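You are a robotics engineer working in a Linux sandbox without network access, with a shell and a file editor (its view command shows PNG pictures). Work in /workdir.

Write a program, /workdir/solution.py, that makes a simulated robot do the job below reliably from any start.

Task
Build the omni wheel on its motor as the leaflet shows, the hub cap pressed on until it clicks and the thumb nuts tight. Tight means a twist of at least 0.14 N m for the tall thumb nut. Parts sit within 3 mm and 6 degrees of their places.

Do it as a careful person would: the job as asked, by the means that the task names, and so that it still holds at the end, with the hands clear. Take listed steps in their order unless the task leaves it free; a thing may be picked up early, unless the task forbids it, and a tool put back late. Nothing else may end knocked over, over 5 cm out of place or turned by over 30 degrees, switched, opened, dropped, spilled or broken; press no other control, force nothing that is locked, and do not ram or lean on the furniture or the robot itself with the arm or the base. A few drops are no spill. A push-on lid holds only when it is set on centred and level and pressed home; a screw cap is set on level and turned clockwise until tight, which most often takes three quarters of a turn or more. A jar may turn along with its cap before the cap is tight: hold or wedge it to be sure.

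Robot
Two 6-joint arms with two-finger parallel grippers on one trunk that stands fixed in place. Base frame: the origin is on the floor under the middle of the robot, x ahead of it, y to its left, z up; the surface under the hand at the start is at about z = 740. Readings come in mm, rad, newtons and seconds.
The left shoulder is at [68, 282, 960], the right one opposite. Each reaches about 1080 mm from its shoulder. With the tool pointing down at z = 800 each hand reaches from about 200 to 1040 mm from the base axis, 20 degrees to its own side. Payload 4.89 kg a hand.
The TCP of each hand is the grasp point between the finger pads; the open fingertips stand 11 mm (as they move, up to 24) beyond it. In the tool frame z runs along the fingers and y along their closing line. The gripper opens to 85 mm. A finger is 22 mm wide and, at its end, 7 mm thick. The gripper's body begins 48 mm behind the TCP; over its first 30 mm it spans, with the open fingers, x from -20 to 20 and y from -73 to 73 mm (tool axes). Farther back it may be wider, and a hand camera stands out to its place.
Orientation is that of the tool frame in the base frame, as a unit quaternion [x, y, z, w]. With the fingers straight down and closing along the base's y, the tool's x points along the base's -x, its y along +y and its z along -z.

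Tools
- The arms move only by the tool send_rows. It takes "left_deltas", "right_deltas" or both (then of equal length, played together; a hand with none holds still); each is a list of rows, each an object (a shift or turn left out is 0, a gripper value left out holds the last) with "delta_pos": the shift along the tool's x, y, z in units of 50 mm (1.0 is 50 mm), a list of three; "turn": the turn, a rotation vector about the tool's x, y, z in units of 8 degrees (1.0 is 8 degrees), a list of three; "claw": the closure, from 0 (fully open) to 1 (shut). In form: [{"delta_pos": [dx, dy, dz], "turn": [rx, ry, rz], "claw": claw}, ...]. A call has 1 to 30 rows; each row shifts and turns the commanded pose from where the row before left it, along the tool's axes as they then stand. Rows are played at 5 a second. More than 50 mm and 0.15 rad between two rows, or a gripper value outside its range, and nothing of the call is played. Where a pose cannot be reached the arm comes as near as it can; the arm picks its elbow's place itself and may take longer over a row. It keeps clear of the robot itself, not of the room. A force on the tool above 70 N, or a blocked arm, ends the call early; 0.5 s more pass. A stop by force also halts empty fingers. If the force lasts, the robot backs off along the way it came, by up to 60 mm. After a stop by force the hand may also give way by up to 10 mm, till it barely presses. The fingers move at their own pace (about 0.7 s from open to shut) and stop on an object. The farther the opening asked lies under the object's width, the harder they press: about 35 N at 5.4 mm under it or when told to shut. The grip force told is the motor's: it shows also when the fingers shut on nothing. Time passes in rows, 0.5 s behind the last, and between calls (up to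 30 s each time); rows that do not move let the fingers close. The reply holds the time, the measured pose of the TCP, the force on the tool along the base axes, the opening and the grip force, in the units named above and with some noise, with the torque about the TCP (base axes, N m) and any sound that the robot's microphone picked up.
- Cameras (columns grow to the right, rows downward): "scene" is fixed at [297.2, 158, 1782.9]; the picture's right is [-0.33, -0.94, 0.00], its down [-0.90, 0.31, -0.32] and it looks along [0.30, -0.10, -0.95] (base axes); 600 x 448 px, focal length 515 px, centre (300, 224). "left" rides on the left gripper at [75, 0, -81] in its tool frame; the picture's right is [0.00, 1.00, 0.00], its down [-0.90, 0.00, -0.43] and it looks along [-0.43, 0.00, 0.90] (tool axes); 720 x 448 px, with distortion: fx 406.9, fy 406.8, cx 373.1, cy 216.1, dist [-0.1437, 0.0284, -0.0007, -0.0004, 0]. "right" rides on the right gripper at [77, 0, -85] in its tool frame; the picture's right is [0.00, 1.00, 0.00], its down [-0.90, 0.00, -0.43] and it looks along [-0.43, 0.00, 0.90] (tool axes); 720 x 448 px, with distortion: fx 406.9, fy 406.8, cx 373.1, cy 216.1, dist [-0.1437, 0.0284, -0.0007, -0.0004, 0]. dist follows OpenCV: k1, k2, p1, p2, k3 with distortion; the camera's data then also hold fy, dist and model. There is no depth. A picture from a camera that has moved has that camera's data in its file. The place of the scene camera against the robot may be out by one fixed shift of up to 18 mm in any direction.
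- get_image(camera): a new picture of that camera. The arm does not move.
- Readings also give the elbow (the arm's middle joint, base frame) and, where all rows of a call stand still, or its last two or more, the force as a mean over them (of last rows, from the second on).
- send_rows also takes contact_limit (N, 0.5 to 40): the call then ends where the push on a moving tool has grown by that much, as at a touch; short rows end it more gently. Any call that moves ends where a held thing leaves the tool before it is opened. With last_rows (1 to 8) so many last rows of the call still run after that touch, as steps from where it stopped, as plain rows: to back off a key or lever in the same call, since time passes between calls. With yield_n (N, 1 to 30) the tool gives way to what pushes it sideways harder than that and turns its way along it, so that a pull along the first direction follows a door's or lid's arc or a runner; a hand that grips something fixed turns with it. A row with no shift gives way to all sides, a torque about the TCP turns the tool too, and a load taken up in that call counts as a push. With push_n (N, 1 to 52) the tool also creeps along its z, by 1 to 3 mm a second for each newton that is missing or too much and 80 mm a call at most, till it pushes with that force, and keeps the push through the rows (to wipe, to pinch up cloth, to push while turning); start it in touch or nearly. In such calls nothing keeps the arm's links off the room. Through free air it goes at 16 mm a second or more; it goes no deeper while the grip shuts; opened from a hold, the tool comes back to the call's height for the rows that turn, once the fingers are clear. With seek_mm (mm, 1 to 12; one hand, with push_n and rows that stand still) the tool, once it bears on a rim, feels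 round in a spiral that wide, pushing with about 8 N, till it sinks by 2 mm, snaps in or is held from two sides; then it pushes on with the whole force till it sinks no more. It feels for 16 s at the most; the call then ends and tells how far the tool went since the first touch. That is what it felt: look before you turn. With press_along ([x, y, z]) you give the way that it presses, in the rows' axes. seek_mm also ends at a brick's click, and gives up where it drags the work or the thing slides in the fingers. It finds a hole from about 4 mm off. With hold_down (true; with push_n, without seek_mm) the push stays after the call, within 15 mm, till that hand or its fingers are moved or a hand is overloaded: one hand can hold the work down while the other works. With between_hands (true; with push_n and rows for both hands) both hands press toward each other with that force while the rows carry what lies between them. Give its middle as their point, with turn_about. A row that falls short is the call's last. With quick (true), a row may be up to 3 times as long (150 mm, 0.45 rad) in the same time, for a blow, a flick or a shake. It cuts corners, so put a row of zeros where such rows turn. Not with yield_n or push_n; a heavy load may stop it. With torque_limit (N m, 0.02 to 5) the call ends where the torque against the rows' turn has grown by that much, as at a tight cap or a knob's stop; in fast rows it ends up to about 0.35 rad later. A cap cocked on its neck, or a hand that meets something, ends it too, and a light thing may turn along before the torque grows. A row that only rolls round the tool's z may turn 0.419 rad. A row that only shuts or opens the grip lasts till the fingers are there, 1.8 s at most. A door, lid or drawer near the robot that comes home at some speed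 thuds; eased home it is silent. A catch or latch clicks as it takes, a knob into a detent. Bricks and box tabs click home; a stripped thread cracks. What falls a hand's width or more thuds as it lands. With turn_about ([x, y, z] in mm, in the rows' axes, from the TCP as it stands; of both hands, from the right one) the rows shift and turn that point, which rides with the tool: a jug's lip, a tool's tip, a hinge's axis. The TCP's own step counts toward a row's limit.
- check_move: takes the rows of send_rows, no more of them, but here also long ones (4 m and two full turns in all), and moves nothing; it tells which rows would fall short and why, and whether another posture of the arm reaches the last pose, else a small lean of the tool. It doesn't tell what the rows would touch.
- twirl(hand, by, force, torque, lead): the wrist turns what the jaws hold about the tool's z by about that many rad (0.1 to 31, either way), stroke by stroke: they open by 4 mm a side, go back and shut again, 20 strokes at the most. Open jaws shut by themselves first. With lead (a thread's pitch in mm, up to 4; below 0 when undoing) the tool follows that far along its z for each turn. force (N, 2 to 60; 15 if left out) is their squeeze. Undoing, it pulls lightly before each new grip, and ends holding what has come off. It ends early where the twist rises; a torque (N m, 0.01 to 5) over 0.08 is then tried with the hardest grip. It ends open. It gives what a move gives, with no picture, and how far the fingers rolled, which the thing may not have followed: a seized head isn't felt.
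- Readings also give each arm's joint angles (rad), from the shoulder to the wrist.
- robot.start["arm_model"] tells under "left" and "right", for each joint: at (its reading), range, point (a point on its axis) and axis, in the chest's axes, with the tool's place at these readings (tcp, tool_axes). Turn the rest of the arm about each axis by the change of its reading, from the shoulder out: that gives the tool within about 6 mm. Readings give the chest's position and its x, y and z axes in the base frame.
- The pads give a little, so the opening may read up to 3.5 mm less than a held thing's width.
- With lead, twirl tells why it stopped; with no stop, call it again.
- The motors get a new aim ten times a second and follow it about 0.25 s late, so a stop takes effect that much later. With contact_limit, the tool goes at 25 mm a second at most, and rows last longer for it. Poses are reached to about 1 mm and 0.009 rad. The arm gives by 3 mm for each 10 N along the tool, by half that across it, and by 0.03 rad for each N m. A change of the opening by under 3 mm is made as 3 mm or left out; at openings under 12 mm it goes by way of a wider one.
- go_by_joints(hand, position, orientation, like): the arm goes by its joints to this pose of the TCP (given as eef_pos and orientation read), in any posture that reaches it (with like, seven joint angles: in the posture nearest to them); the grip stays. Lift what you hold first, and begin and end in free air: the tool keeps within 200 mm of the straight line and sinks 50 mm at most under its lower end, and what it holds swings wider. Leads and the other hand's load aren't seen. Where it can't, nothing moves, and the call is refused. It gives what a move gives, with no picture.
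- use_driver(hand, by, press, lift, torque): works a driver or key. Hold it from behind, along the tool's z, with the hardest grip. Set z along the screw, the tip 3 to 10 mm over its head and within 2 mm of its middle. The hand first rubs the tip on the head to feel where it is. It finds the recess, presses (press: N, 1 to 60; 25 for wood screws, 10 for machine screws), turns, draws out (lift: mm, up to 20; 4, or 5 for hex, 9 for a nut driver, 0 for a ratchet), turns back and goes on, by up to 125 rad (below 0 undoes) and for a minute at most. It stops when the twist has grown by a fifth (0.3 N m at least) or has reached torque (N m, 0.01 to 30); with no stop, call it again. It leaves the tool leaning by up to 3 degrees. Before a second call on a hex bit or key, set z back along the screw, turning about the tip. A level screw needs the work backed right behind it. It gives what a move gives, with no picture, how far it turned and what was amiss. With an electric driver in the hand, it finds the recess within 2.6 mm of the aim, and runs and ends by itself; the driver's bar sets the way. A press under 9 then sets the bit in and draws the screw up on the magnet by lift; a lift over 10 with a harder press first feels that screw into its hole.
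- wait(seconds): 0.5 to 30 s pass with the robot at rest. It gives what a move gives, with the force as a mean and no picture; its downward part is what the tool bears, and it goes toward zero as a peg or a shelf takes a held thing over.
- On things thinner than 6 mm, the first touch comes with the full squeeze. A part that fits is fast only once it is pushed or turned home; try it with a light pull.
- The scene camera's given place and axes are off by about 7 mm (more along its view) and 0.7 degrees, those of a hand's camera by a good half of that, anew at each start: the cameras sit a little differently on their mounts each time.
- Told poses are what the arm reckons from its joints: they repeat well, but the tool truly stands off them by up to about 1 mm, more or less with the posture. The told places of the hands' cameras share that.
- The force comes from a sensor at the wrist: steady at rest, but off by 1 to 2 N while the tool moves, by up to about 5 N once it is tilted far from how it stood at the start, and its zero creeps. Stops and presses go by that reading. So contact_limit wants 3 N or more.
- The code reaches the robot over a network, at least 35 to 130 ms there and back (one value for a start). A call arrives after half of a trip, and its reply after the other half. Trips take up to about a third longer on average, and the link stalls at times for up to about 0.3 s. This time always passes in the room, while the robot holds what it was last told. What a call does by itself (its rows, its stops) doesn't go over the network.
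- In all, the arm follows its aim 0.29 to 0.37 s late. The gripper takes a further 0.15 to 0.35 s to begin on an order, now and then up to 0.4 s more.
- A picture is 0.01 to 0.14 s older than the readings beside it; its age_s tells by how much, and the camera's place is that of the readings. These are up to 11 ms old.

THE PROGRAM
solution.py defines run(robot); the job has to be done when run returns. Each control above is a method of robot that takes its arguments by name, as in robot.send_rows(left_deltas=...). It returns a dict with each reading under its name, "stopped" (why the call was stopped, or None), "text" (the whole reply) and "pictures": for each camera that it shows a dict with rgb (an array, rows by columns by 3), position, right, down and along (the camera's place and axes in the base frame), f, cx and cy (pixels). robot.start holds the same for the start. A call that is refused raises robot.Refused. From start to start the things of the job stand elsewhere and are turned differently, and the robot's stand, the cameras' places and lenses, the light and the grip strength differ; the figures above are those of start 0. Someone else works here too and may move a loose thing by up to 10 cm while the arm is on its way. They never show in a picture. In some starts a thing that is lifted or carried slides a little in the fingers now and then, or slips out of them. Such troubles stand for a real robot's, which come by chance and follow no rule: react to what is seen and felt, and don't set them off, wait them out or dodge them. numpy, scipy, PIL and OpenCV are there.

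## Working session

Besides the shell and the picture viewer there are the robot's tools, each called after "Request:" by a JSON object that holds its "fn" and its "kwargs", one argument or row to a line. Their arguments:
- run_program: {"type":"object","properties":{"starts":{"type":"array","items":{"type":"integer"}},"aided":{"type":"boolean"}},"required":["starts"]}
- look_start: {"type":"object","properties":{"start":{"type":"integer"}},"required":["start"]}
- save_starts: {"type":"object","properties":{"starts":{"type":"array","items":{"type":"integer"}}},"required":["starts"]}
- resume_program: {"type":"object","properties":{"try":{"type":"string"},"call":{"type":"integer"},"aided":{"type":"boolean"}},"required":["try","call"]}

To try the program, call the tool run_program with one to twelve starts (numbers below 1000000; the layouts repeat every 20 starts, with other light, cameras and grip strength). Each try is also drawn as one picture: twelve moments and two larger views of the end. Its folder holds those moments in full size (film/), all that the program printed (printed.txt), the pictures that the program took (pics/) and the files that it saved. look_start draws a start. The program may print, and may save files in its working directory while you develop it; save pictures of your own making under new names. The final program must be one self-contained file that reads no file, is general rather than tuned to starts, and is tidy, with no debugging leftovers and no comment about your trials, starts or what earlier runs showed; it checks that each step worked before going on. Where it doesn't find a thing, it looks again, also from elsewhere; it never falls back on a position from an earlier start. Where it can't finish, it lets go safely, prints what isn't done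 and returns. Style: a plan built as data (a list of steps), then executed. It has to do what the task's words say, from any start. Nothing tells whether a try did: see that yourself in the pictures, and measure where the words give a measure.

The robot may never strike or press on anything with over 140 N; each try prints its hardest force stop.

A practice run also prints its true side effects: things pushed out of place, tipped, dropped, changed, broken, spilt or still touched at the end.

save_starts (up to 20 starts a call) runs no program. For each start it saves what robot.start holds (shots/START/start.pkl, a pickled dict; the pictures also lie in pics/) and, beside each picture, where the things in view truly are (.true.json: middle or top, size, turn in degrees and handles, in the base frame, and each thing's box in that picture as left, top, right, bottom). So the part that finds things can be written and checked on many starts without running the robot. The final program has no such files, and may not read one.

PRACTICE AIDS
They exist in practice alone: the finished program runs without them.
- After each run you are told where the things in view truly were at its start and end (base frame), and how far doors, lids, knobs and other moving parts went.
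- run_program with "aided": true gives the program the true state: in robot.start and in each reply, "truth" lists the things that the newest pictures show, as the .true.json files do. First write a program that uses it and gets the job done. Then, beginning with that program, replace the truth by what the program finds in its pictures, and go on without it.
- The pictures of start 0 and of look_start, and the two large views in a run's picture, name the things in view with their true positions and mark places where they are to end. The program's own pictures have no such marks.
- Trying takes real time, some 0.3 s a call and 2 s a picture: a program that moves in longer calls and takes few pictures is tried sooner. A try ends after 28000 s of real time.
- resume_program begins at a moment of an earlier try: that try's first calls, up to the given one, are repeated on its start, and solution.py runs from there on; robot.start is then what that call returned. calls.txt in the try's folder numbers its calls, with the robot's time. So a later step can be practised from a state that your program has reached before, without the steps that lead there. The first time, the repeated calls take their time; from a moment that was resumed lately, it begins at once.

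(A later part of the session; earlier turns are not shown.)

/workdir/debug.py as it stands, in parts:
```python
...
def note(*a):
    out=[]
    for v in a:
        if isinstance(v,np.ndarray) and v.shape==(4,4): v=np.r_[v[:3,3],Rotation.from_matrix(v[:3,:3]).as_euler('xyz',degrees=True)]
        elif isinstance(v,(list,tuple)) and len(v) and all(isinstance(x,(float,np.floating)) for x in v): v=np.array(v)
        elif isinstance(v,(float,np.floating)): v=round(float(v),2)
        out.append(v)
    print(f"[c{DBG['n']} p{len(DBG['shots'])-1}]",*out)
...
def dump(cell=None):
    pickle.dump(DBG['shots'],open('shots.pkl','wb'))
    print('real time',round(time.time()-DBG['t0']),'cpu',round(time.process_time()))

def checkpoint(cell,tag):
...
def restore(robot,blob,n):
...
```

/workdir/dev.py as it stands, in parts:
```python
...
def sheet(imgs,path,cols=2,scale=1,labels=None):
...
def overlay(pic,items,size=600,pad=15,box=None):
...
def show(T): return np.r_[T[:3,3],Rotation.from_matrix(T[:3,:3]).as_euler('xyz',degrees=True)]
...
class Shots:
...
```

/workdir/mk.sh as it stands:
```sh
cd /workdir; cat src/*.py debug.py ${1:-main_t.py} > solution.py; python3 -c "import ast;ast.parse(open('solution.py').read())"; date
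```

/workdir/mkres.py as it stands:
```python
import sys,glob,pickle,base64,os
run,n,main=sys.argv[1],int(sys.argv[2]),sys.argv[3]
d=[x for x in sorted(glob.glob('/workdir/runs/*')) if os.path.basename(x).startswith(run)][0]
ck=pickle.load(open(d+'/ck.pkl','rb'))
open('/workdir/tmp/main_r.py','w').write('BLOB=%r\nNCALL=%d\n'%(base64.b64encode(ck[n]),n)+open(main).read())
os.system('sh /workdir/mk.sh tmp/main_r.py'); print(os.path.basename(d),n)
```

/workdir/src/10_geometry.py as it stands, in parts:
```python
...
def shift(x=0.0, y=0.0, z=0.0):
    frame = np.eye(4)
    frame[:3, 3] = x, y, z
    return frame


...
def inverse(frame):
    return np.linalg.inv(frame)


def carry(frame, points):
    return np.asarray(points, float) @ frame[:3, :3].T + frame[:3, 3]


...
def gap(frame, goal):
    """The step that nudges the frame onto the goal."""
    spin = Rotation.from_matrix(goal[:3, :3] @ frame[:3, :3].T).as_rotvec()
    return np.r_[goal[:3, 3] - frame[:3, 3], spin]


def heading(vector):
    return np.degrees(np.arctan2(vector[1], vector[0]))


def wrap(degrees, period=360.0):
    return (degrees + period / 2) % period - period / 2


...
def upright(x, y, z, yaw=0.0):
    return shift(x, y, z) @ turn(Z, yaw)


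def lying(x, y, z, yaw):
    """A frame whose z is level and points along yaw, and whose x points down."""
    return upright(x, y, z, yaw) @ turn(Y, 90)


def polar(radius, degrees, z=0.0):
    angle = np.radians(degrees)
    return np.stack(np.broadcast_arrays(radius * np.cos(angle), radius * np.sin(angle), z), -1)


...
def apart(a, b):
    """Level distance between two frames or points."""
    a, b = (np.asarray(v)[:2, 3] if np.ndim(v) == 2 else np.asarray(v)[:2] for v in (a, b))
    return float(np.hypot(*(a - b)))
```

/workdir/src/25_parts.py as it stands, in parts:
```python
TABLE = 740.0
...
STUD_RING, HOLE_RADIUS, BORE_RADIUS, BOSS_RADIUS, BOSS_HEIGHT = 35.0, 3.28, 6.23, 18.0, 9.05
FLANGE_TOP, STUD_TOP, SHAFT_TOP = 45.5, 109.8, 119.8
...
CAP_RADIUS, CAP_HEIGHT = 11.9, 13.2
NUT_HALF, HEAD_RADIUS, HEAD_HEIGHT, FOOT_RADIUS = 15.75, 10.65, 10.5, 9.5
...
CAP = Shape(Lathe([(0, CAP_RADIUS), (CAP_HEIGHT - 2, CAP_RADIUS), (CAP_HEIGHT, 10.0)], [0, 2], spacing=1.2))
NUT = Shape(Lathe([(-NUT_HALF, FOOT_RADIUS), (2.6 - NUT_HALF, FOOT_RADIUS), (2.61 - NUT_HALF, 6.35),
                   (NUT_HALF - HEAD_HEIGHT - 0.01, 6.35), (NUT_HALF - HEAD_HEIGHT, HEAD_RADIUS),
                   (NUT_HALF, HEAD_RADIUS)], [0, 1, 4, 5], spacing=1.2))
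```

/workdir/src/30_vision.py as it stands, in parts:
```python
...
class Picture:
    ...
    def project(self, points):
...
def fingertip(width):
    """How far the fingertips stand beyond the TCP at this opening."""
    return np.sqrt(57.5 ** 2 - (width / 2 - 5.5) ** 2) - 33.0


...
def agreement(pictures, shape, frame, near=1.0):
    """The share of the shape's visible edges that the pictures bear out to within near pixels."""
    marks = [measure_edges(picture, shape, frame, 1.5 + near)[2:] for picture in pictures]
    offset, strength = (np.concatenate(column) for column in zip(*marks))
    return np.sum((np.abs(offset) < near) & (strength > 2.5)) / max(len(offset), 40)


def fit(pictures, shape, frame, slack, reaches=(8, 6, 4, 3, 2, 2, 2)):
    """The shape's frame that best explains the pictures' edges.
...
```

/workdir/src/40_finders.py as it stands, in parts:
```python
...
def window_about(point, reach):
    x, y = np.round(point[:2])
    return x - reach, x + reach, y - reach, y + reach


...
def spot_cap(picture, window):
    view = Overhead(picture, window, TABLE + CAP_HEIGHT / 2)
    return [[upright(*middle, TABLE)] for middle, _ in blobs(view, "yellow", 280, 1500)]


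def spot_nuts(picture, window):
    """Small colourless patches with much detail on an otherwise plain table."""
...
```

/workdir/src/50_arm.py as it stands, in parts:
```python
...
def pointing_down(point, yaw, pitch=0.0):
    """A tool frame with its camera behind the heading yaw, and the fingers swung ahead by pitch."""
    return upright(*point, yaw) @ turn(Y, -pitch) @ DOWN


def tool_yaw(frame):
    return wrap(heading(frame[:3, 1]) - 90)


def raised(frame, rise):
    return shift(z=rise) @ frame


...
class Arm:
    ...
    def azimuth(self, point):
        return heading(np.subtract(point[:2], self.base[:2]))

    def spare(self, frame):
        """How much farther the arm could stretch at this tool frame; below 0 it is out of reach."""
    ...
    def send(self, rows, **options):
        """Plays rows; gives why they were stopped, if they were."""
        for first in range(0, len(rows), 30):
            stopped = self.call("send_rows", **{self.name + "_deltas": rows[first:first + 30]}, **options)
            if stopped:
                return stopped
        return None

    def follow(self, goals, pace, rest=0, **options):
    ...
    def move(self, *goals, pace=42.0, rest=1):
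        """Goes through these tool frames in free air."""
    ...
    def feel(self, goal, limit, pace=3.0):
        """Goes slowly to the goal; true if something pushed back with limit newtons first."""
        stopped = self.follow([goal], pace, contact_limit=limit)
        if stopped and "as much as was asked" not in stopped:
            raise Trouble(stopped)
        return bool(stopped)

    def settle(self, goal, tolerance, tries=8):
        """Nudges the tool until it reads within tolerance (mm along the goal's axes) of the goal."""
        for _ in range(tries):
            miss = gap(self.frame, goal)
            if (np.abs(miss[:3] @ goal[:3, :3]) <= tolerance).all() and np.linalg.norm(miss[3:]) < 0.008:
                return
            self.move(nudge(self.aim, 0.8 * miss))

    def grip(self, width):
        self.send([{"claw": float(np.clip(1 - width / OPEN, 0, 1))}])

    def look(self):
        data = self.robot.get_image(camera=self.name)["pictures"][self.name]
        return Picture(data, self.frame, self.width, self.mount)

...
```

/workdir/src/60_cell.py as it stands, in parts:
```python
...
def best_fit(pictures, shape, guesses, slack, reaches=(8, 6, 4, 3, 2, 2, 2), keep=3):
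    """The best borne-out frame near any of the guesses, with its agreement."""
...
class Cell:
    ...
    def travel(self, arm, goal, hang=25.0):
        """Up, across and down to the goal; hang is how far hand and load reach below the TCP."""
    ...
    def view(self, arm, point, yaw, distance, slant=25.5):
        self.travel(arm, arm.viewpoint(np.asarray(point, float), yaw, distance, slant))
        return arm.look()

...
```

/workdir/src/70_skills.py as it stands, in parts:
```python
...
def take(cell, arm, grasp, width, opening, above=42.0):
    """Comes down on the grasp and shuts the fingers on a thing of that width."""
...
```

View /workdir/tmp/a.png

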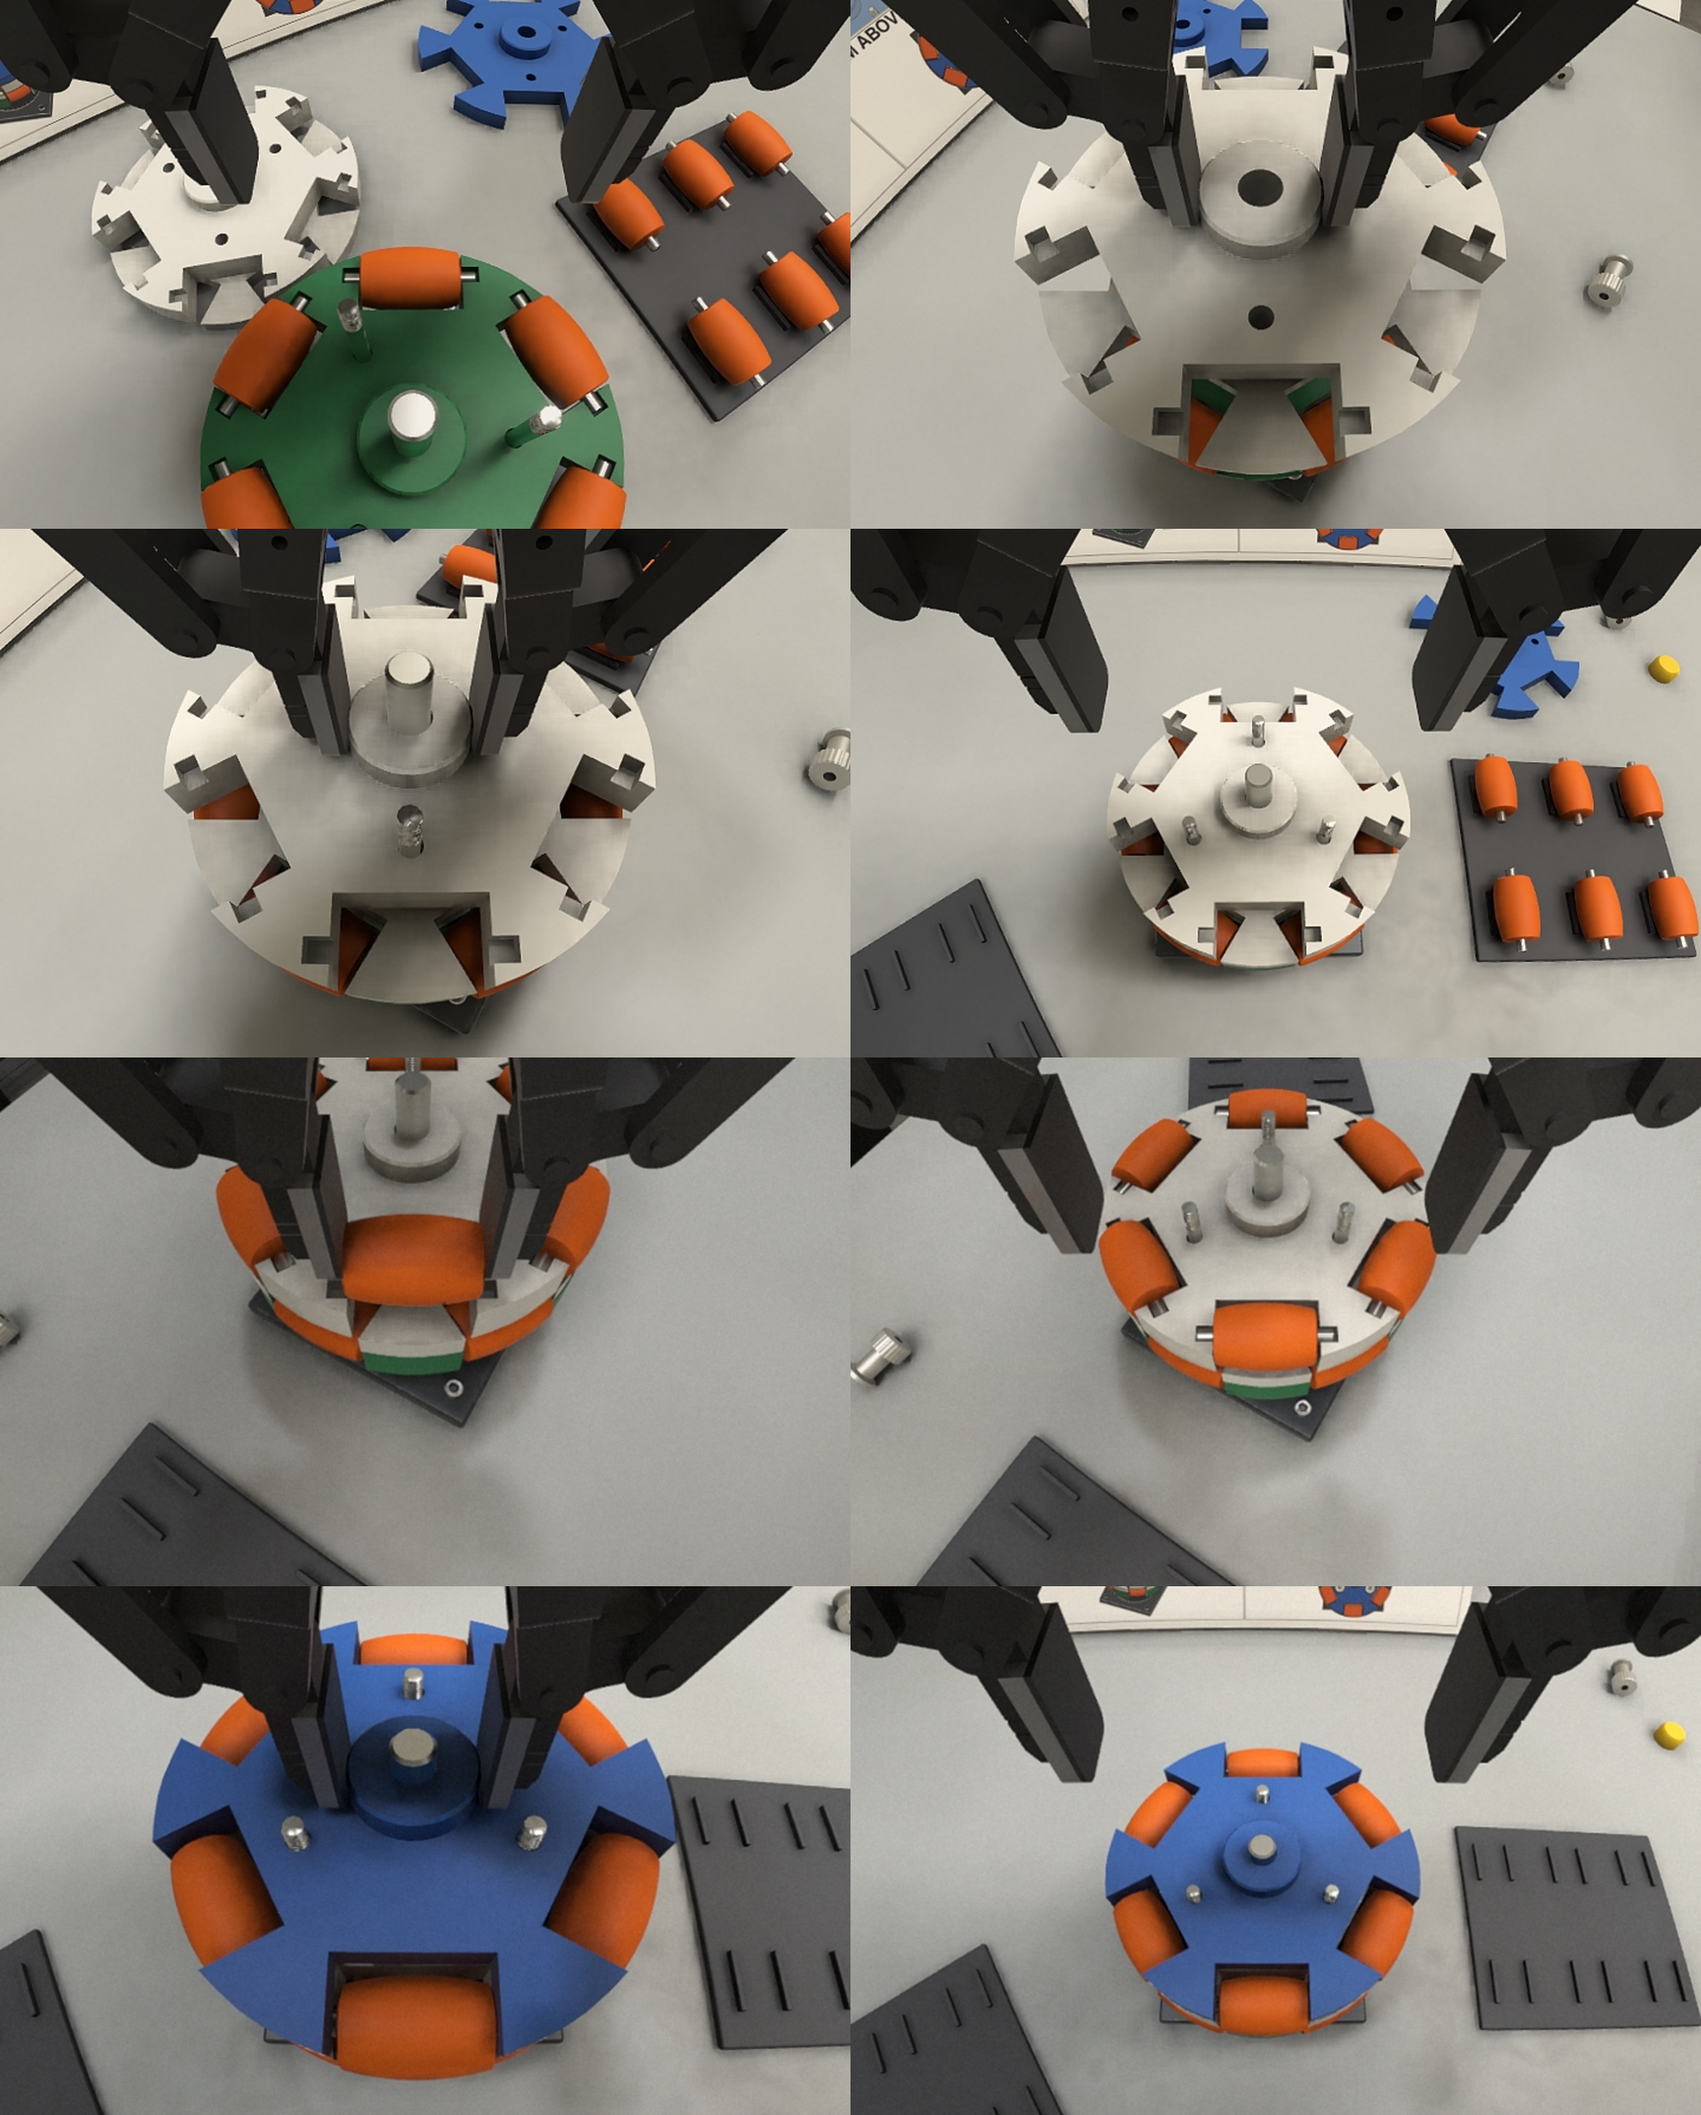

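```bash
cd /workdir && cat > main_x.py <<'E'
def exp_cap(cell):
    arm=cell.arms[1]
    pic=cell.view(arm,(776,-325,747),arm.azimuth((776,-325)),190)
    g=spot_cap(pic,window_about(np.array([776,-325]),100))[0]
    fr,sh=best_fit([pic],CAP,g,(9,9,9,.1,.1,1)); note('cap',fr,sh)
    fr=fit([pic],CAP,upright(*fr[:2,3],arm.motor[2,3]),(3,3,.05,.1,.1,1))
    h=2.5+fingertip(2*CAP_RADIUS)
    grasp=pointing_down(fr[:3,3]+h*Z,arm.azimuth(fr[:3,3]))
    held=inverse(take(cell,arm,grasp,2*CAP_RADIUS,40))@fr
    arm.move(raised(arm.aim,15),pace=8)
    top=arm.motor[:3,3]+SHAFT_TOP*Z
    place=pointing_down(top+h*Z,0)
    cell.travel(arm,raised(place,12),hang=30)
    pic=arm.look()
    fr=fit([pic],CAP,pic.tool@held,(3,3,3,.5,.5,1)); note('held',held[:3,3],(inverse(pic.tool)@fr)[:3,3],agreement([pic],CAP,fr))
    fr=fit([pic],CAP,pic.tool@held,(3,3,.1,.5,.5,1)); note('held',held[:3,3],(inverse(pic.tool)@fr)[:3,3],agreement([pic],CAP,fr))
    held=inverse(pic.tool)@fr
    goal=place.copy(); goal[:3,3]=top-goal[:3,:3]@held[:3,3]
    arm.move(raised(goal,2),pace=8); arm.settle(raised(goal,2),(.4,.4,.8))
    hit=arm.feel(raised(arm.aim,-14),6,pace=1); note('touch',hit,gap(goal,arm.frame)[:3],arm.force)
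    arm.look()
    for n in (10,20,30,38):
        arm.send([{}]*8,push_n=n); note('push',n,gap(goal,arm.frame)[:3],arm.force,arm.width)
    arm.aim=arm.frame
    arm.look()
    arm.grip(40); arm.move(raised(arm.aim,40),pace=10); arm.grip(85)
    for yaw,sl in ((0,45),(60,25)):
        pic=cell.view(arm,top,yaw,200,sl)
        fr=fit([pic],CAP,upright(*top[:2],top[2]-8),(1,1,5,.5,.5,1)); note('cap at',inverse(arm.motor)@fr,agreement([pic],CAP,fr))
def see_nut(cell,arm,xy):
    p=np.r_[xy,750]
    pic=cell.view(arm,p,arm.azimuth(p),200)
    c=min(spot_nuts(pic,window_about(p,100)),key=lambda c:apart(c,p))
    fr,sh=best_fit([pic],NUT,[lying(*c,750,y) for y in range(0,360,15)],(9,9,.3,3,3,15)); note('nut',fr[:3,3],heading(fr[:3,2]),fr[2,2],sh)
    return fr
def run(robot):
    cell=restore(robot,BLOB,NCALL)
    try:
        exp_cap(cell); checkpoint(cell,'cap')
        arm=cell.arms[1]
        for xy in ((830,-310),(535,-300),(445,-160)): fr=see_nut(cell,arm,xy)
        checkpoint(cell,'seen')
    except Exception: print(traceback.format_exc())
    dump()
E
python3 mkres.py 008 346 main_x.py
```

```text
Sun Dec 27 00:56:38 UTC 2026
008_start0 346
```

Request:
{"fn": "resume_program", "kwargs": {
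  "try": "008_start0",
  "call": 346
}}

```text
start 0: the program ran to its end; ended at 588 s after 20 calls; force stops 0; side effects: none; picture: runs/009_start0/film.png
truly, at the start (base frame, mm): wheel disc middle [720.0, 260.0, 753.0], turned -74.0 degrees; wheel disc middle [771.0, 60.0, 758.0], turned -170.0 degrees; wheel disc middle [793.0, -162.0, 750.0], turned 180.0 degrees; wheel roller middle [420.0, 277.0, 758.0], turned 124.0 degrees; wheel roller middle [452.0, 229.0, 758.0], turned 124.0 degrees; wheel roller middle [484.0, 182.0, 758.0], turned 124.0 degrees; wheel roller middle [490.0, 324.0, 758.0], turned 124.0 degrees; wheel roller middle [522.0, 277.0, 758.0], turned 124.0 degrees; wheel roller middle [554.0, 229.0, 758.0], turned 124.0 degrees; wheel roller middle [566.0, -119.0, 758.0], turned 87.0 degrees; wheel roller middle [564.0, -176.0, 758.0], turned 87.0 degrees; wheel roller middle [561.0, -233.0, 758.0], turned 87.0 degrees; wheel roller middle [650.0, -122.0, 758.0], turned 87.0 degrees; wheel roller middle [647.0, -179.0, 758.0], turned 87.0 degrees; wheel roller middle [645.0, -236.0, 758.0], turned 87.0 degrees; hub cap middle [776.0, -325.0, 747.0], turned 1.0 degrees
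truly, at the end (base frame, mm): wheel disc middle [605.0, 40.0, 799.0], turned -90.0 degrees; wheel disc middle [605.0, 40.0, 821.0], turned 150.0 degrees; wheel disc middle [605.0, 40.0, 841.0], turned 150.0 degrees; wheel roller middle [551.0, 9.0, 800.0], turned -150.0 degrees; wheel roller middle [551.0, 71.0, 800.0], turned 150.0 degrees; wheel roller middle [605.0, -22.0, 800.0], turned 90.0 degrees; wheel roller middle [635.0, -14.0, 827.0], turned 120.0 degrees; wheel roller middle [542.0, 39.0, 827.0], turned 0.0 degrees; wheel roller middle [636.0, 94.0, 827.0], turned 60.0 degrees; wheel roller middle [574.0, -14.0, 827.0], turned 60.0 degrees; wheel roller middle [574.0, 93.0, 827.0], turned 120.0 degrees; wheel roller middle [667.0, 40.0, 827.0], turned 0.0 degrees; hub cap middle [605.0, 40.0, 859.0], turned -12.0 degrees; tall thumb nut middle [842.0, -300.0, 750.0], turned -18.0 degrees; tall thumb nut middle [422.0, -114.0, 750.0], turned -101.0 degrees; tall thumb nut middle [503.0, -305.0, 750.0], turned -67.0 degrees
[c348 p0] cap [ 775.11 -324.6   740.      0.     -0.01   -0.  ] 0.89
[c352 p0] at grasp [-0.79 -0.77 -0.68] [ 1.1 -0.6  0.7]
[c353 p0] gripped 23.7 35.7 [ 0.8 -1.1  0.8]
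[c356 p1] held [ 0.9  -0.71 27.32] [ 0.85 -0.36 27.34] 0.92
[c356 p1] held [ 0.9  -0.71 27.32] [ 0.87 -0.36 27.32] 0.92
[c358 p1]    >> send_rows stopped in row 14 (right hand): touch
[c358 p1] touch True [-0.12  0.2  -6.9 ] [ 0.3 -0.8  1.2]
[c360 p2] push 10 [ 0.08  0.2  -7.2 ] [-1.4 -2.5  9. ] 23.7
[c361 p2]    >> send_rows heard: snap
[c361 p2] push 20 [-0.02 -0.2  -8.2 ] [-4.1 -4.3 19.4] 23.7
[c362 p2] push 30 [  0.68  -0.   -11.7 ] [-6.1 -5.  29. ] 23.7
[c363 p2] push 38 [  0.68  -0.   -11.7 ] [-8.5 -6.7 39.7] 23.2
Traceback (most recent call last):
  File "solution.py", line 993, in run
    exp_cap(cell); checkpoint(cell,'cap')
    ~~~~~~~^^^^^^
  File "solution.py", line 980, in exp_cap
    arm.grip(40); arm.move(raised(arm.aim,40),pace=10); arm.grip(85)
                  ~~~~~~~~^^^^^^^^^^^^^^^^^^^^^^^^^^^^
  File "solution.py", line 602, in move
    raise Trouble(f"the {self.name} arm fell short")
<run_path>.Trouble: the right arm fell short

real time 962 cpu 1
```

```bash
cd /workdir && cat > main_x.py <<'E'
def exp_cap(cell):
    arm=cell.arms[1]
    fr=upright(775.1,-324.6,740)
    h=2.5+fingertip(2*CAP_RADIUS)
    grasp=pointing_down(fr[:3,3]+h*Z,arm.azimuth(fr[:3,3]))
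    held=inverse(take(cell,arm,grasp,2*CAP_RADIUS,40))@fr
    arm.move(raised(arm.aim,15),pace=8)
    top=arm.motor[:3,3]+SHAFT_TOP*Z
    place=pointing_down(top+h*Z,0)
    cell.travel(arm,raised(place,12),hang=30)
    pic=arm.look()
    fr=fit([pic],CAP,pic.tool@held,(3,3,.1,.5,.5,1)); note('held',held[:3,3],(inverse(pic.tool)@fr)[:3,3],agreement([pic],CAP,fr))
    held=inverse(pic.tool)@fr
    goal=place.copy(); goal[:3,3]=top-goal[:3,:3]@held[:3,3]
    arm.move(raised(goal,2),pace=8); arm.settle(raised(goal,2),(.4,.4,.8))
    hit=arm.feel(raised(arm.aim,-14),6,pace=1); note('touch',hit,gap(goal,arm.frame)[:3],arm.force)
    hit=arm.feel(raised(arm.aim,-14),22,pace=1); note('press',hit,gap(goal,arm.frame)[:3],arm.force)
    arm.grip(40); arm.move(raised(arm.aim,40),pace=10); arm.grip(85)
    for yaw,sl in ((0,45),):
        pic=cell.view(arm,top,yaw,200,sl)
        fr=fit([pic],CAP,upright(*top[:2],top[2]-8),(1,1,5,.5,.5,1)); note('cap at',inverse(arm.motor)@fr,agreement([pic],CAP,fr))
def see_nut(cell,arm,xy):
    p=np.r_[xy,750]
    pic=cell.view(arm,p,arm.azimuth(p),200)
    c=min(spot_nuts(pic,window_about(p,100)),key=lambda c:apart(c,p))
    fr,sh=best_fit([pic],NUT,[lying(*c,750,y) for y in range(0,360,15)],(9,9,.3,3,3,15)); note('nut',fr[:3,3],heading(fr[:3,2]),fr[2,2],sh)
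    return fr
def nut_grasp(fr,tilt,high):
    hd=heading(fr[:3,2]); head=carry(fr,(NUT_HALF-HEAD_HEIGHT/2)*Z)
    g=pointing_down((0,0,0),hd,-tilt) if high else pointing_down((0,0,0),hd+180,tilt)
    tip=fingertip(2*HEAD_RADIUS); t=np.radians(tilt)
    # fingertip's lower corner 1.5 over the table
    beyond=(head[2]-TABLE-1.5-11*np.sin(t))/np.cos(t)
    g[:3,3]=head-g[:3,2]*(tip-beyond)
    return g
def run(robot):
    cell=restore(robot,BLOB,NCALL)
    try:
        exp_cap(cell); checkpoint(cell,'cap')
        arm=cell.arms[1]
        for xy in ((842,-300),(422,-114),(503,-305)): fr=see_nut(cell,arm,xy)
        opts=[(nut_grasp(fr,35,high),high) for high in (True,False)]
        note([(arm.spare(g),tool_yaw(g)) for g,h in opts])
        grasp,high=max(opts,key=lambda o:arm.spare(o[0]))
        held=inverse(take(cell,arm,grasp,2*HEAD_RADIUS,36))@fr
        arm.move(raised(arm.aim,15),pace=8)
        pic=arm.look()
        f2=fit([pic],NUT,pic.tool@held,(3,3,3,5,5,5)); note('held',held,inverse(pic.tool)@f2,agreement([pic],NUT,f2))
        held=inverse(pic.tool)@f2
        top=carry(arm.motor,polar(STUD_RING,240,STUD_TOP))
        cands=[upright(*top,yaw)@shift(z=NUT_HALF)@inverse(held) for yaw in range(0,360,10)]
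        goal=min([c for c in cands if arm.spare(c)>10],key=lambda c:abs(wrap(heading(c[:3,2])-70)))
        note('goal',goal,tool_yaw(goal))
        arm.move(raised(arm.aim,100))
        cell.travel(arm,raised(goal,12),hang=50)
        pic=arm.look()
        f2=fit([pic],NUT,pic.tool@held,(3,3,3,5,5,5)); note('held',held,inverse(pic.tool)@f2,agreement([pic],NUT,f2))
        arm.move(raised(goal,2),pace=8); arm.settle(raised(goal,2),(.4,.4,.4))
        hit=arm.feel(raised(arm.aim,-14),4,pace=1); note('touch',hit,gap(goal,arm.frame)[:3],arm.force)
        pic=arm.look()
        checkpoint(cell,'on stud')
        arm.grip(36)
        pic=arm.look()
        arm.move(arm.aim@shift(z=-40),pace=10); arm.grip(85)
        pic=arm.look()
        f2=fit([pic],NUT,upright(*top)@shift(z=NUT_HALF-2),(3,3,3,5,5,5)); note('nut',inverse(upright(*top))@f2,agreement([pic],NUT,f2))
        pic=cell.view(arm,top,30,200,25)
        f2=fit([pic],NUT,f2,(3,3,3,5,5,5)); note('nut',inverse(upright(*top))@f2,agreement([pic],NUT,f2))
        if agreement([pic],NUT,f2)>0.6:
            grasp=pointing_down(f2[:3,3]+(NUT_HALF-6+fingertip(21.3))*Z,60)
            take(cell,arm,grasp,21.3,32)
            for i in range(3):
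                r=arm.robot.twirl(hand='right',by=31,force=15,torque=0.2,lead=1.0); arm.readings.update(r); note('twirl',r['stopped'],gap(grasp,arm.frame)[:3],arm.force,arm.width,arm.readings['right_ft_torque'])
                arm.look()
                if r['stopped']: break
            arm.aim=arm.frame
            arm.follow([raised(arm.aim,40)],10); arm.aim=arm.frame; arm.grip(85)
            pic=cell.view(arm,top,30,200,40)
    except Exception: print(traceback.format_exc())
    dump()
E
python3 mkres.py 008 346 main_x.py
```

```text
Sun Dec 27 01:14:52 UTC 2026
008_start0 346
```

Request:
{"fn": "resume_program", "kwargs": {
  "try": "008_start0",
  "call": 346
}}

```text
start 0: the program ran to its end; ended at 815 s after 65 calls; force stops 0; side effects: none; picture: runs/010_start0/film.png
truly, at the start (base frame, mm): wheel disc middle [720.0, 260.0, 753.0], turned -74.0 degrees; wheel disc middle [771.0, 60.0, 758.0], turned -170.0 degrees; wheel disc middle [793.0, -162.0, 750.0], turned 180.0 degrees; wheel roller middle [420.0, 277.0, 758.0], turned 124.0 degrees; wheel roller middle [452.0, 229.0, 758.0], turned 124.0 degrees; wheel roller middle [484.0, 182.0, 758.0], turned 124.0 degrees; wheel roller middle [490.0, 324.0, 758.0], turned 124.0 degrees; wheel roller middle [522.0, 277.0, 758.0], turned 124.0 degrees; wheel roller middle [554.0, 229.0, 758.0], turned 124.0 degrees; wheel roller middle [566.0, -119.0, 758.0], turned 87.0 degrees; wheel roller middle [564.0, -176.0, 758.0], turned 87.0 degrees; wheel roller middle [561.0, -233.0, 758.0], turned 87.0 degrees; wheel roller middle [650.0, -122.0, 758.0], turned 87.0 degrees; wheel roller middle [647.0, -179.0, 758.0], turned 87.0 degrees; wheel roller middle [645.0, -236.0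, 758.0], turned 87.0 degrees; hub cap middle [776.0, -325.0, 747.0], turned 1.0 degrees
truly, at the end (base frame, mm): wheel disc middle [605.0, 40.0, 799.0], turned -90.0 degrees; wheel disc middle [605.0, 39.0, 821.0], turned 150.0 degrees; wheel disc middle [605.0, 40.0, 841.0], turned 150.0 degrees; wheel roller middle [606.0, 101.0, 800.0], turned 90.0 degrees; wheel roller middle [551.0, 9.0, 800.0], turned -150.0 degrees; wheel roller middle [659.0, 71.0, 800.0], turned -150.0 degrees; wheel roller middle [551.0, 71.0, 800.0], turned 150.0 degrees; wheel roller middle [605.0, -23.0, 800.0], turned 90.0 degrees; wheel roller middle [635.0, -14.0, 827.0], turned 120.0 degrees; wheel roller middle [542.0, 39.0, 827.0], turned 0.0 degrees; wheel roller middle [637.0, 93.0, 827.0], turned 60.0 degrees; wheel roller middle [574.0, -14.0, 827.0], turned 60.0 degrees; wheel roller middle [574.0, 93.0, 827.0], turned 120.0 degrees; wheel roller middle [667.0, 39.0, 827.0], turned 0.0 degrees; hub cap middle [605.0, 40.0, 859.0], turned -8.0 degrees; tall thumb nut middle [842.0, -300.0, 750.0], turned -18.0 degrees
[c351 p-1] at grasp [-0.41 -0.17 -0.36] [-0.1 -1.7  0.4]
[c352 p-1] gripped 23.7 34.9 [ 0.5 -1.6  0.6]
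[c355 p0] held [ 0.32 -0.01 27.  ] [ 0.33 -0.15 27.02] 0.88
[c362 p0]    >> send_rows stopped in row 14 (right hand): touch
[c362 p0] touch True [-0.09  0.2  -6.4 ] [ 0.1 -1.1  1.5]
[c363 p0]    >> send_rows heard: snap | stopped in row 14 (right hand): touch
[c363 p0] press True [-0.29 -0.1  -8.2 ] [ 0.3 -1.   1.2]
[c368 p1] cap at [ -0.71   0.11 112.16   0.04  -0.2    0.09] 0.95
[c368 p1] == checkpoint cap 368
[c370 p2] nut [ 839.24 -299.26  749.98] 160.66 -0.01 0.63
[c372 p3] nut [ 417.59 -112.05  749.94] 82.89 0.12 0.66
[c374 p4] nut [ 499.45 -306.09  749.91] 111.78 0.02 0.66
[c374 p4] [(np.float64(38.22038063885532), np.float64(111.77961936114468)), (np.float64(46.94282959561269), np.float64(-68.22038063885535))]
[c378 p4] at grasp [-0.24  0.34 -0.51] [ 0.  -0.9  1.7]
[c379 p4] gripped 20.7 35.0 [ 0.3 -0.8  1.7]
[c381 p5] held [ -7.93   0.02  27.86 180.   -54.06  -0.15] [  -8.74    0.13   28.91 -178.97  -54.04   -0.14] 0.87
[c381 p5] goal [580.48  -6.75 889.48 178.44 -54.03  71.18] -110.08
[c384 p6] held [  -8.74    0.13   28.91 -178.97  -54.04   -0.14] [ -12.31    0.68   31.46 -178.96  -56.5    -0.22] 0.74
[c388 p6]    >> send_rows stopped in row 6 (right hand): touch
[c388 p6] touch True [ 0.44  0.22 -2.48] [-2.   0.9  1.1]
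[c389 p7] == checkpoint on stud 389
[c394 p9] nut [ 0.81  0.44 10.68 -1.84  1.42 -0.02] 0.72
[c396 p10] nut [ 0.85  0.47 12.05 -0.41  0.74 -0.01] 0.77
[c400 p10] at grasp [ 0.46 -0.17 -0.45] [-0.1 -0.5  0.8]
[c401 p10] gripped 20.7 35.1 [ 0.3 -0.9  0.5]
[c402 p10]    >> twirl fingers rolled: 18.85 | strokes: 7
[c402 p10] twirl None [-0.76 -0.73 -0.45] [-0.1 -1.2  0. ] 31.3 [0.18 0.   0.  ]
[c404 p11]    >> twirl fingers rolled: 15.708 | strokes: 6
[c404 p11] twirl None [-0.66 -0.43 -1.05] [ 0.1 -0.7  0.6] 31.3 [0.11 0.01 0.02]
[c406 p12]    >> twirl fingers rolled: 3.159 | strokes: 4 | stopped: the twist at the wrist rose to the torque asked for
[c406 p12] twirl the twist at the wrist rose to the torque asked for [-0.46 -0.53 -1.55] [ 0.1 -1.3  0.2] 31.5 [0.18 0.02 0.  ]
real time 687 cpu 2
```

```bash
cd /workdir && ls runs && cat > t5.py <<'E'
exec(open('dev.py').read())
S=Shots('010'); print(len(S))
sheet([S[i].rgb[::-1,::-1] for i in (4,5,6,7,8,9,10,11,12,14) if i<len(S)],'tmp/a.png',2,1.1)
E
python3 t5.py; cat runs/010_start0/calls.txt | tail -14
```

```text
002_start0
003_start0
004_start0
005_start0
006_start0
007_start0
008_start0
009_start0
010_start0
15
398 641.7 s send_rows
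399 644.1 s send_rows
400 645.6 s send_rows
401 647.2 s send_rows
402 711.8 s twirl
403 711.9 s get_image
404 774.1 s twirl
405 774.2 s get_image
406 809.3 s twirl
407 809.4 s get_image
408 811.0 s send_rows
409 812.5 s send_rows
410 814.5 s send_rows
411 814.6 s get_image
```

View /workdir/tmp/a.png

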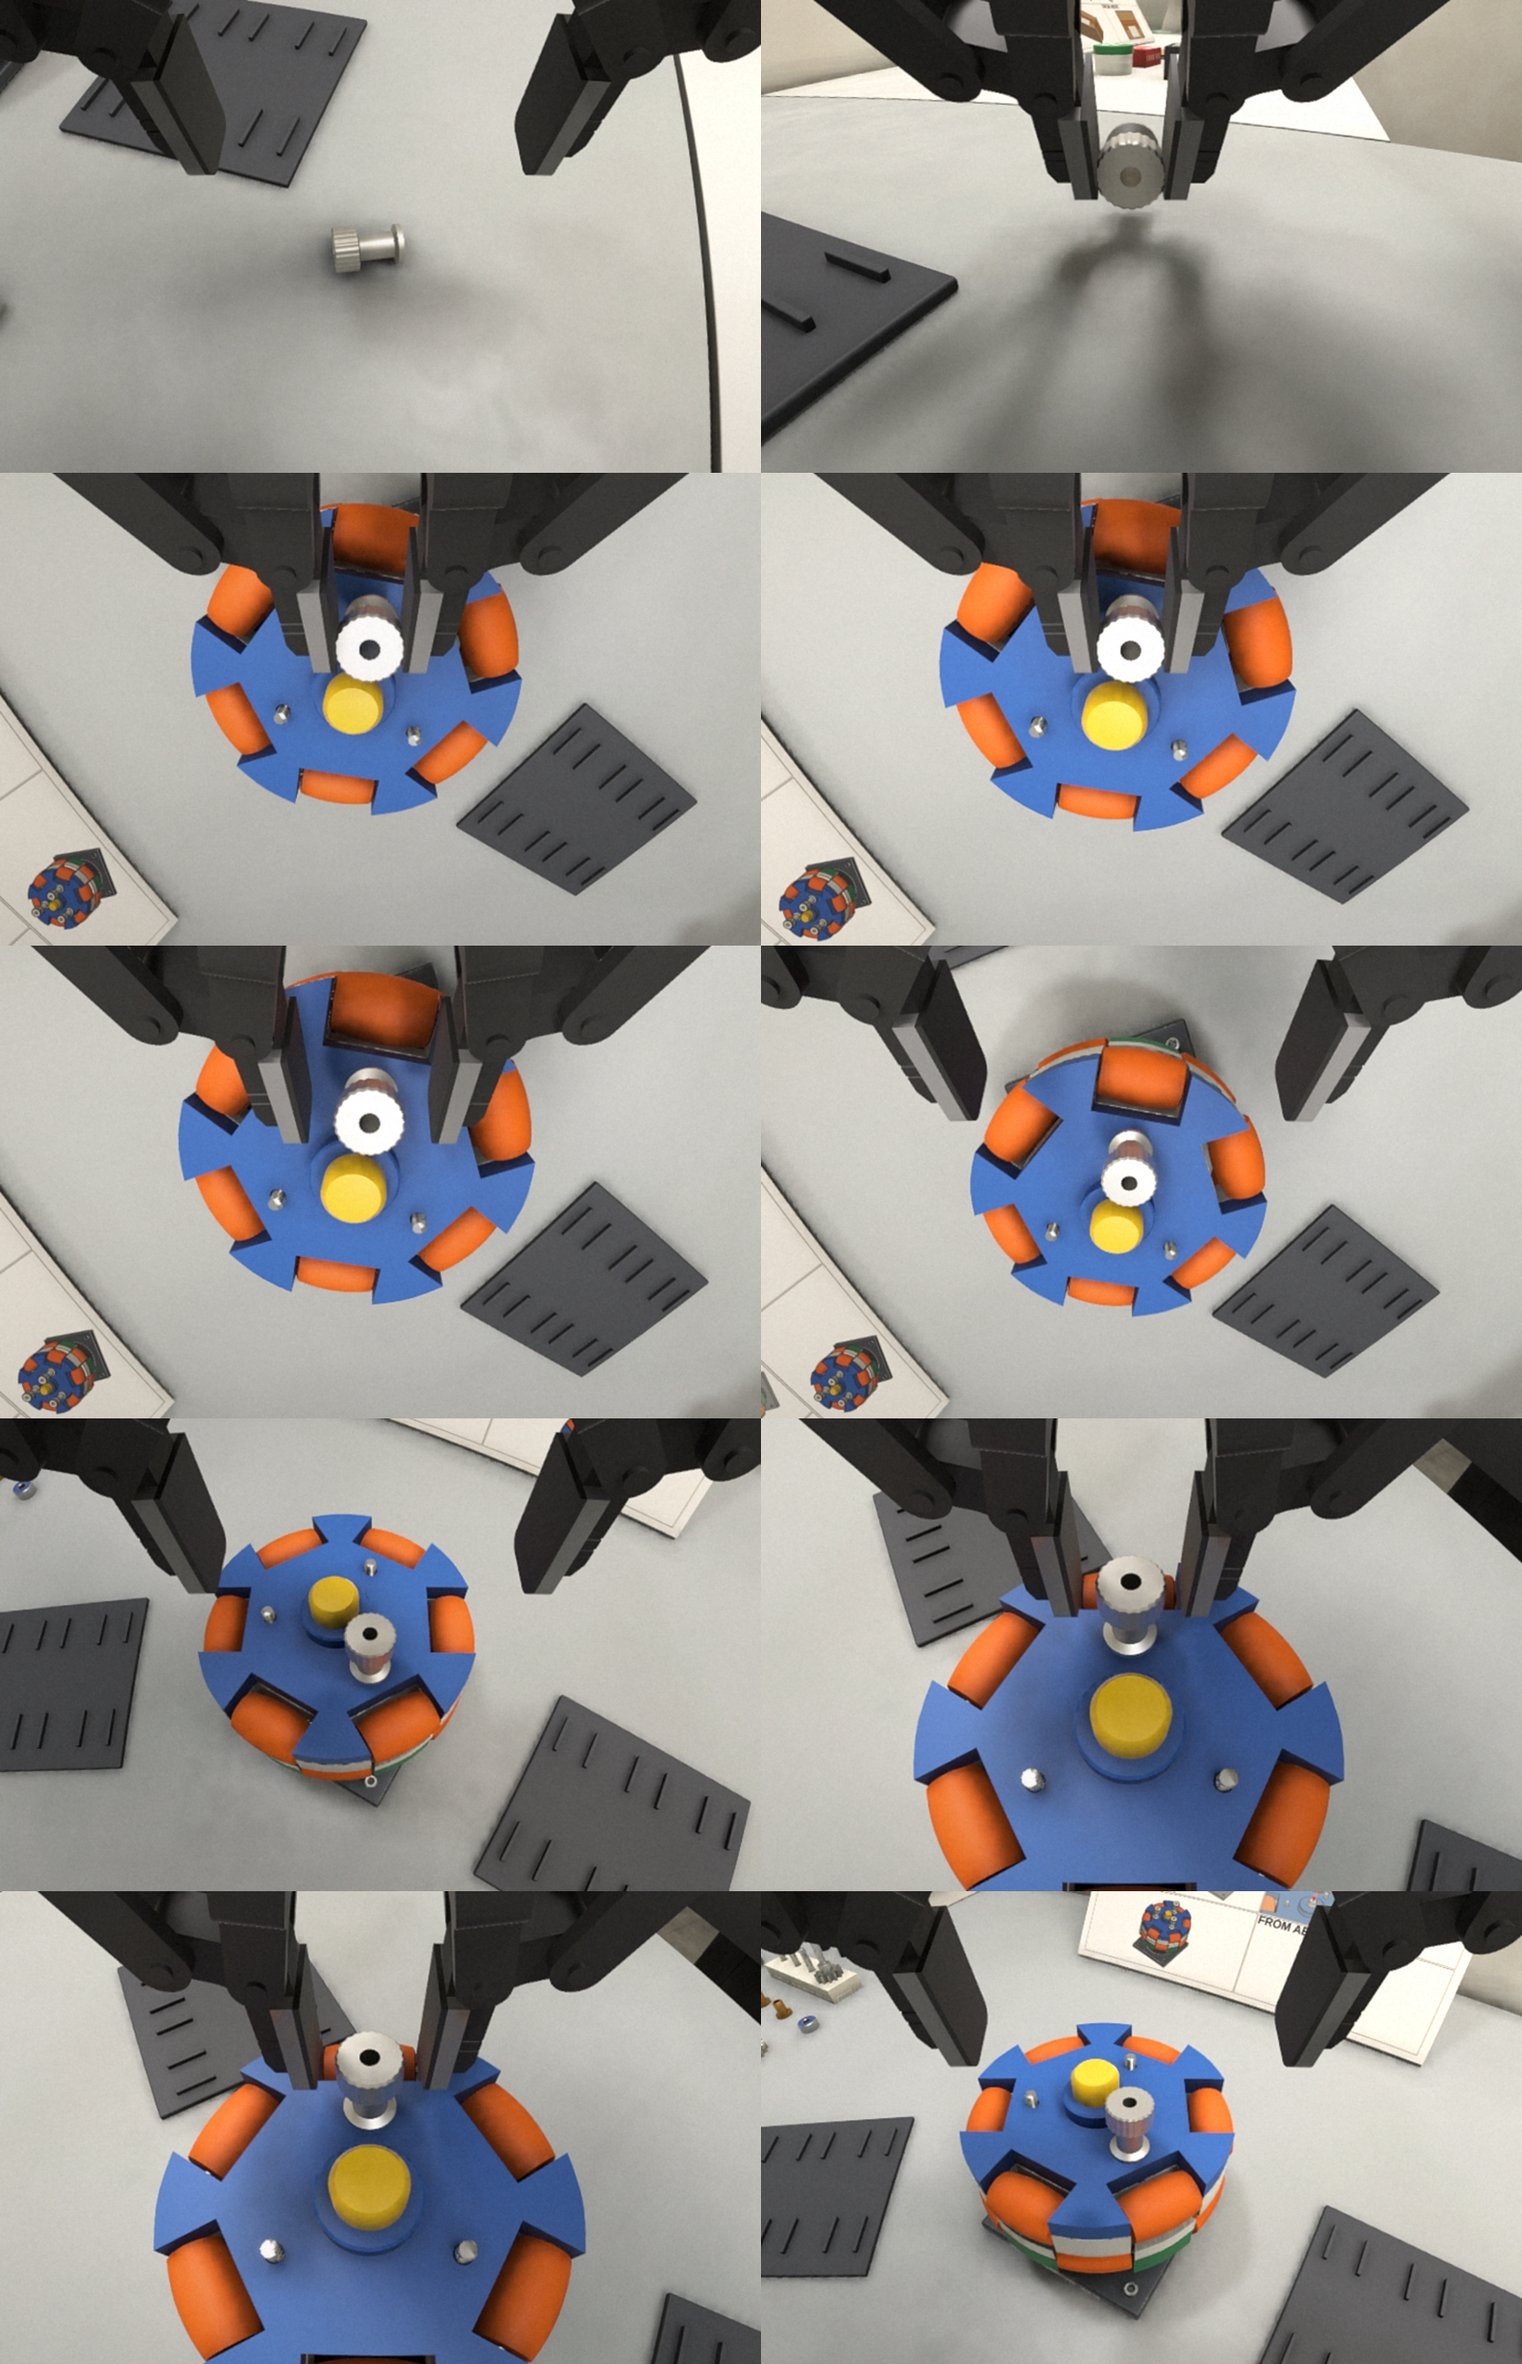

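```bash
cd /workdir && cat > t5.py <<'E'
exec(open('dev.py').read())
S=Shots('010')
ims=[]
for i,(c,h),t in ((2,((839.24,-299.26),160.66),(842,-300,162)),(3,((417.59,-112.05),82.89),(422,-114,79)),(4,((499.45,-306.09),111.78),(503,-305,113))):
    p=S[i]
    fr=lying(*c,750,h); box=(*p.project(fr[:3,3]),130)
    ims.append(overlay(p,[(NUT,fr)],450,box=box))
    fr=lying(*t[:2],750,t[2]); ims.append(overlay(p,[(NUT,fr)],450,box=box))
    f2=fit([p],NUT,fr,(9,9,.3,3,3,15),(4,3,2,2)); print(f2[:3,3],heading(f2[:3,2]),f2[2,2],agreement([p],NUT,f2)); ims.append(overlay(p,[(NUT,f2)],450,box=box))
top=np.array([587.3,10.2,849.7])
for i in (10,11,12,13,14):
    p=S[i]; f2=fit([p],NUT,upright(*top)@shift(z=10),(.3,.3,5,.3,.3,5)); print(i,show(f2),agreement([p],NUT,f2)); ims.append(overlay(p,[(NUT,f2)],450))
sheet(ims,'tmp/a.png',3)
E
python3 t5.py
```

```text
[ 841.68 -300.09  750.  ] 161.52986819254426 0.0428500245179562 0.8316326530612245
[ 421.88 -113.66  749.95] 78.7386711012992 0.04667789707803388 0.9292929292929293
[ 503.22 -304.48  749.96] 111.78110596364498 0.029152961205098617 0.8
10 [587.39  10.33 863.31  -0.09   0.    -0.  ] 0.7763975155279503
11 [587.77  10.03 860.68   0.07  -0.11   0.  ] 0.75
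12 [587.65  10.05 858.3    0.07  -0.13   0.01] 0.7202380952380952
13 [587.26  10.29 857.52  -0.15   0.08  -0.  ] 0.8402366863905325
14 [587.33  10.06 857.26  -0.05   0.11  -0.  ] 0.8797814207650273
```

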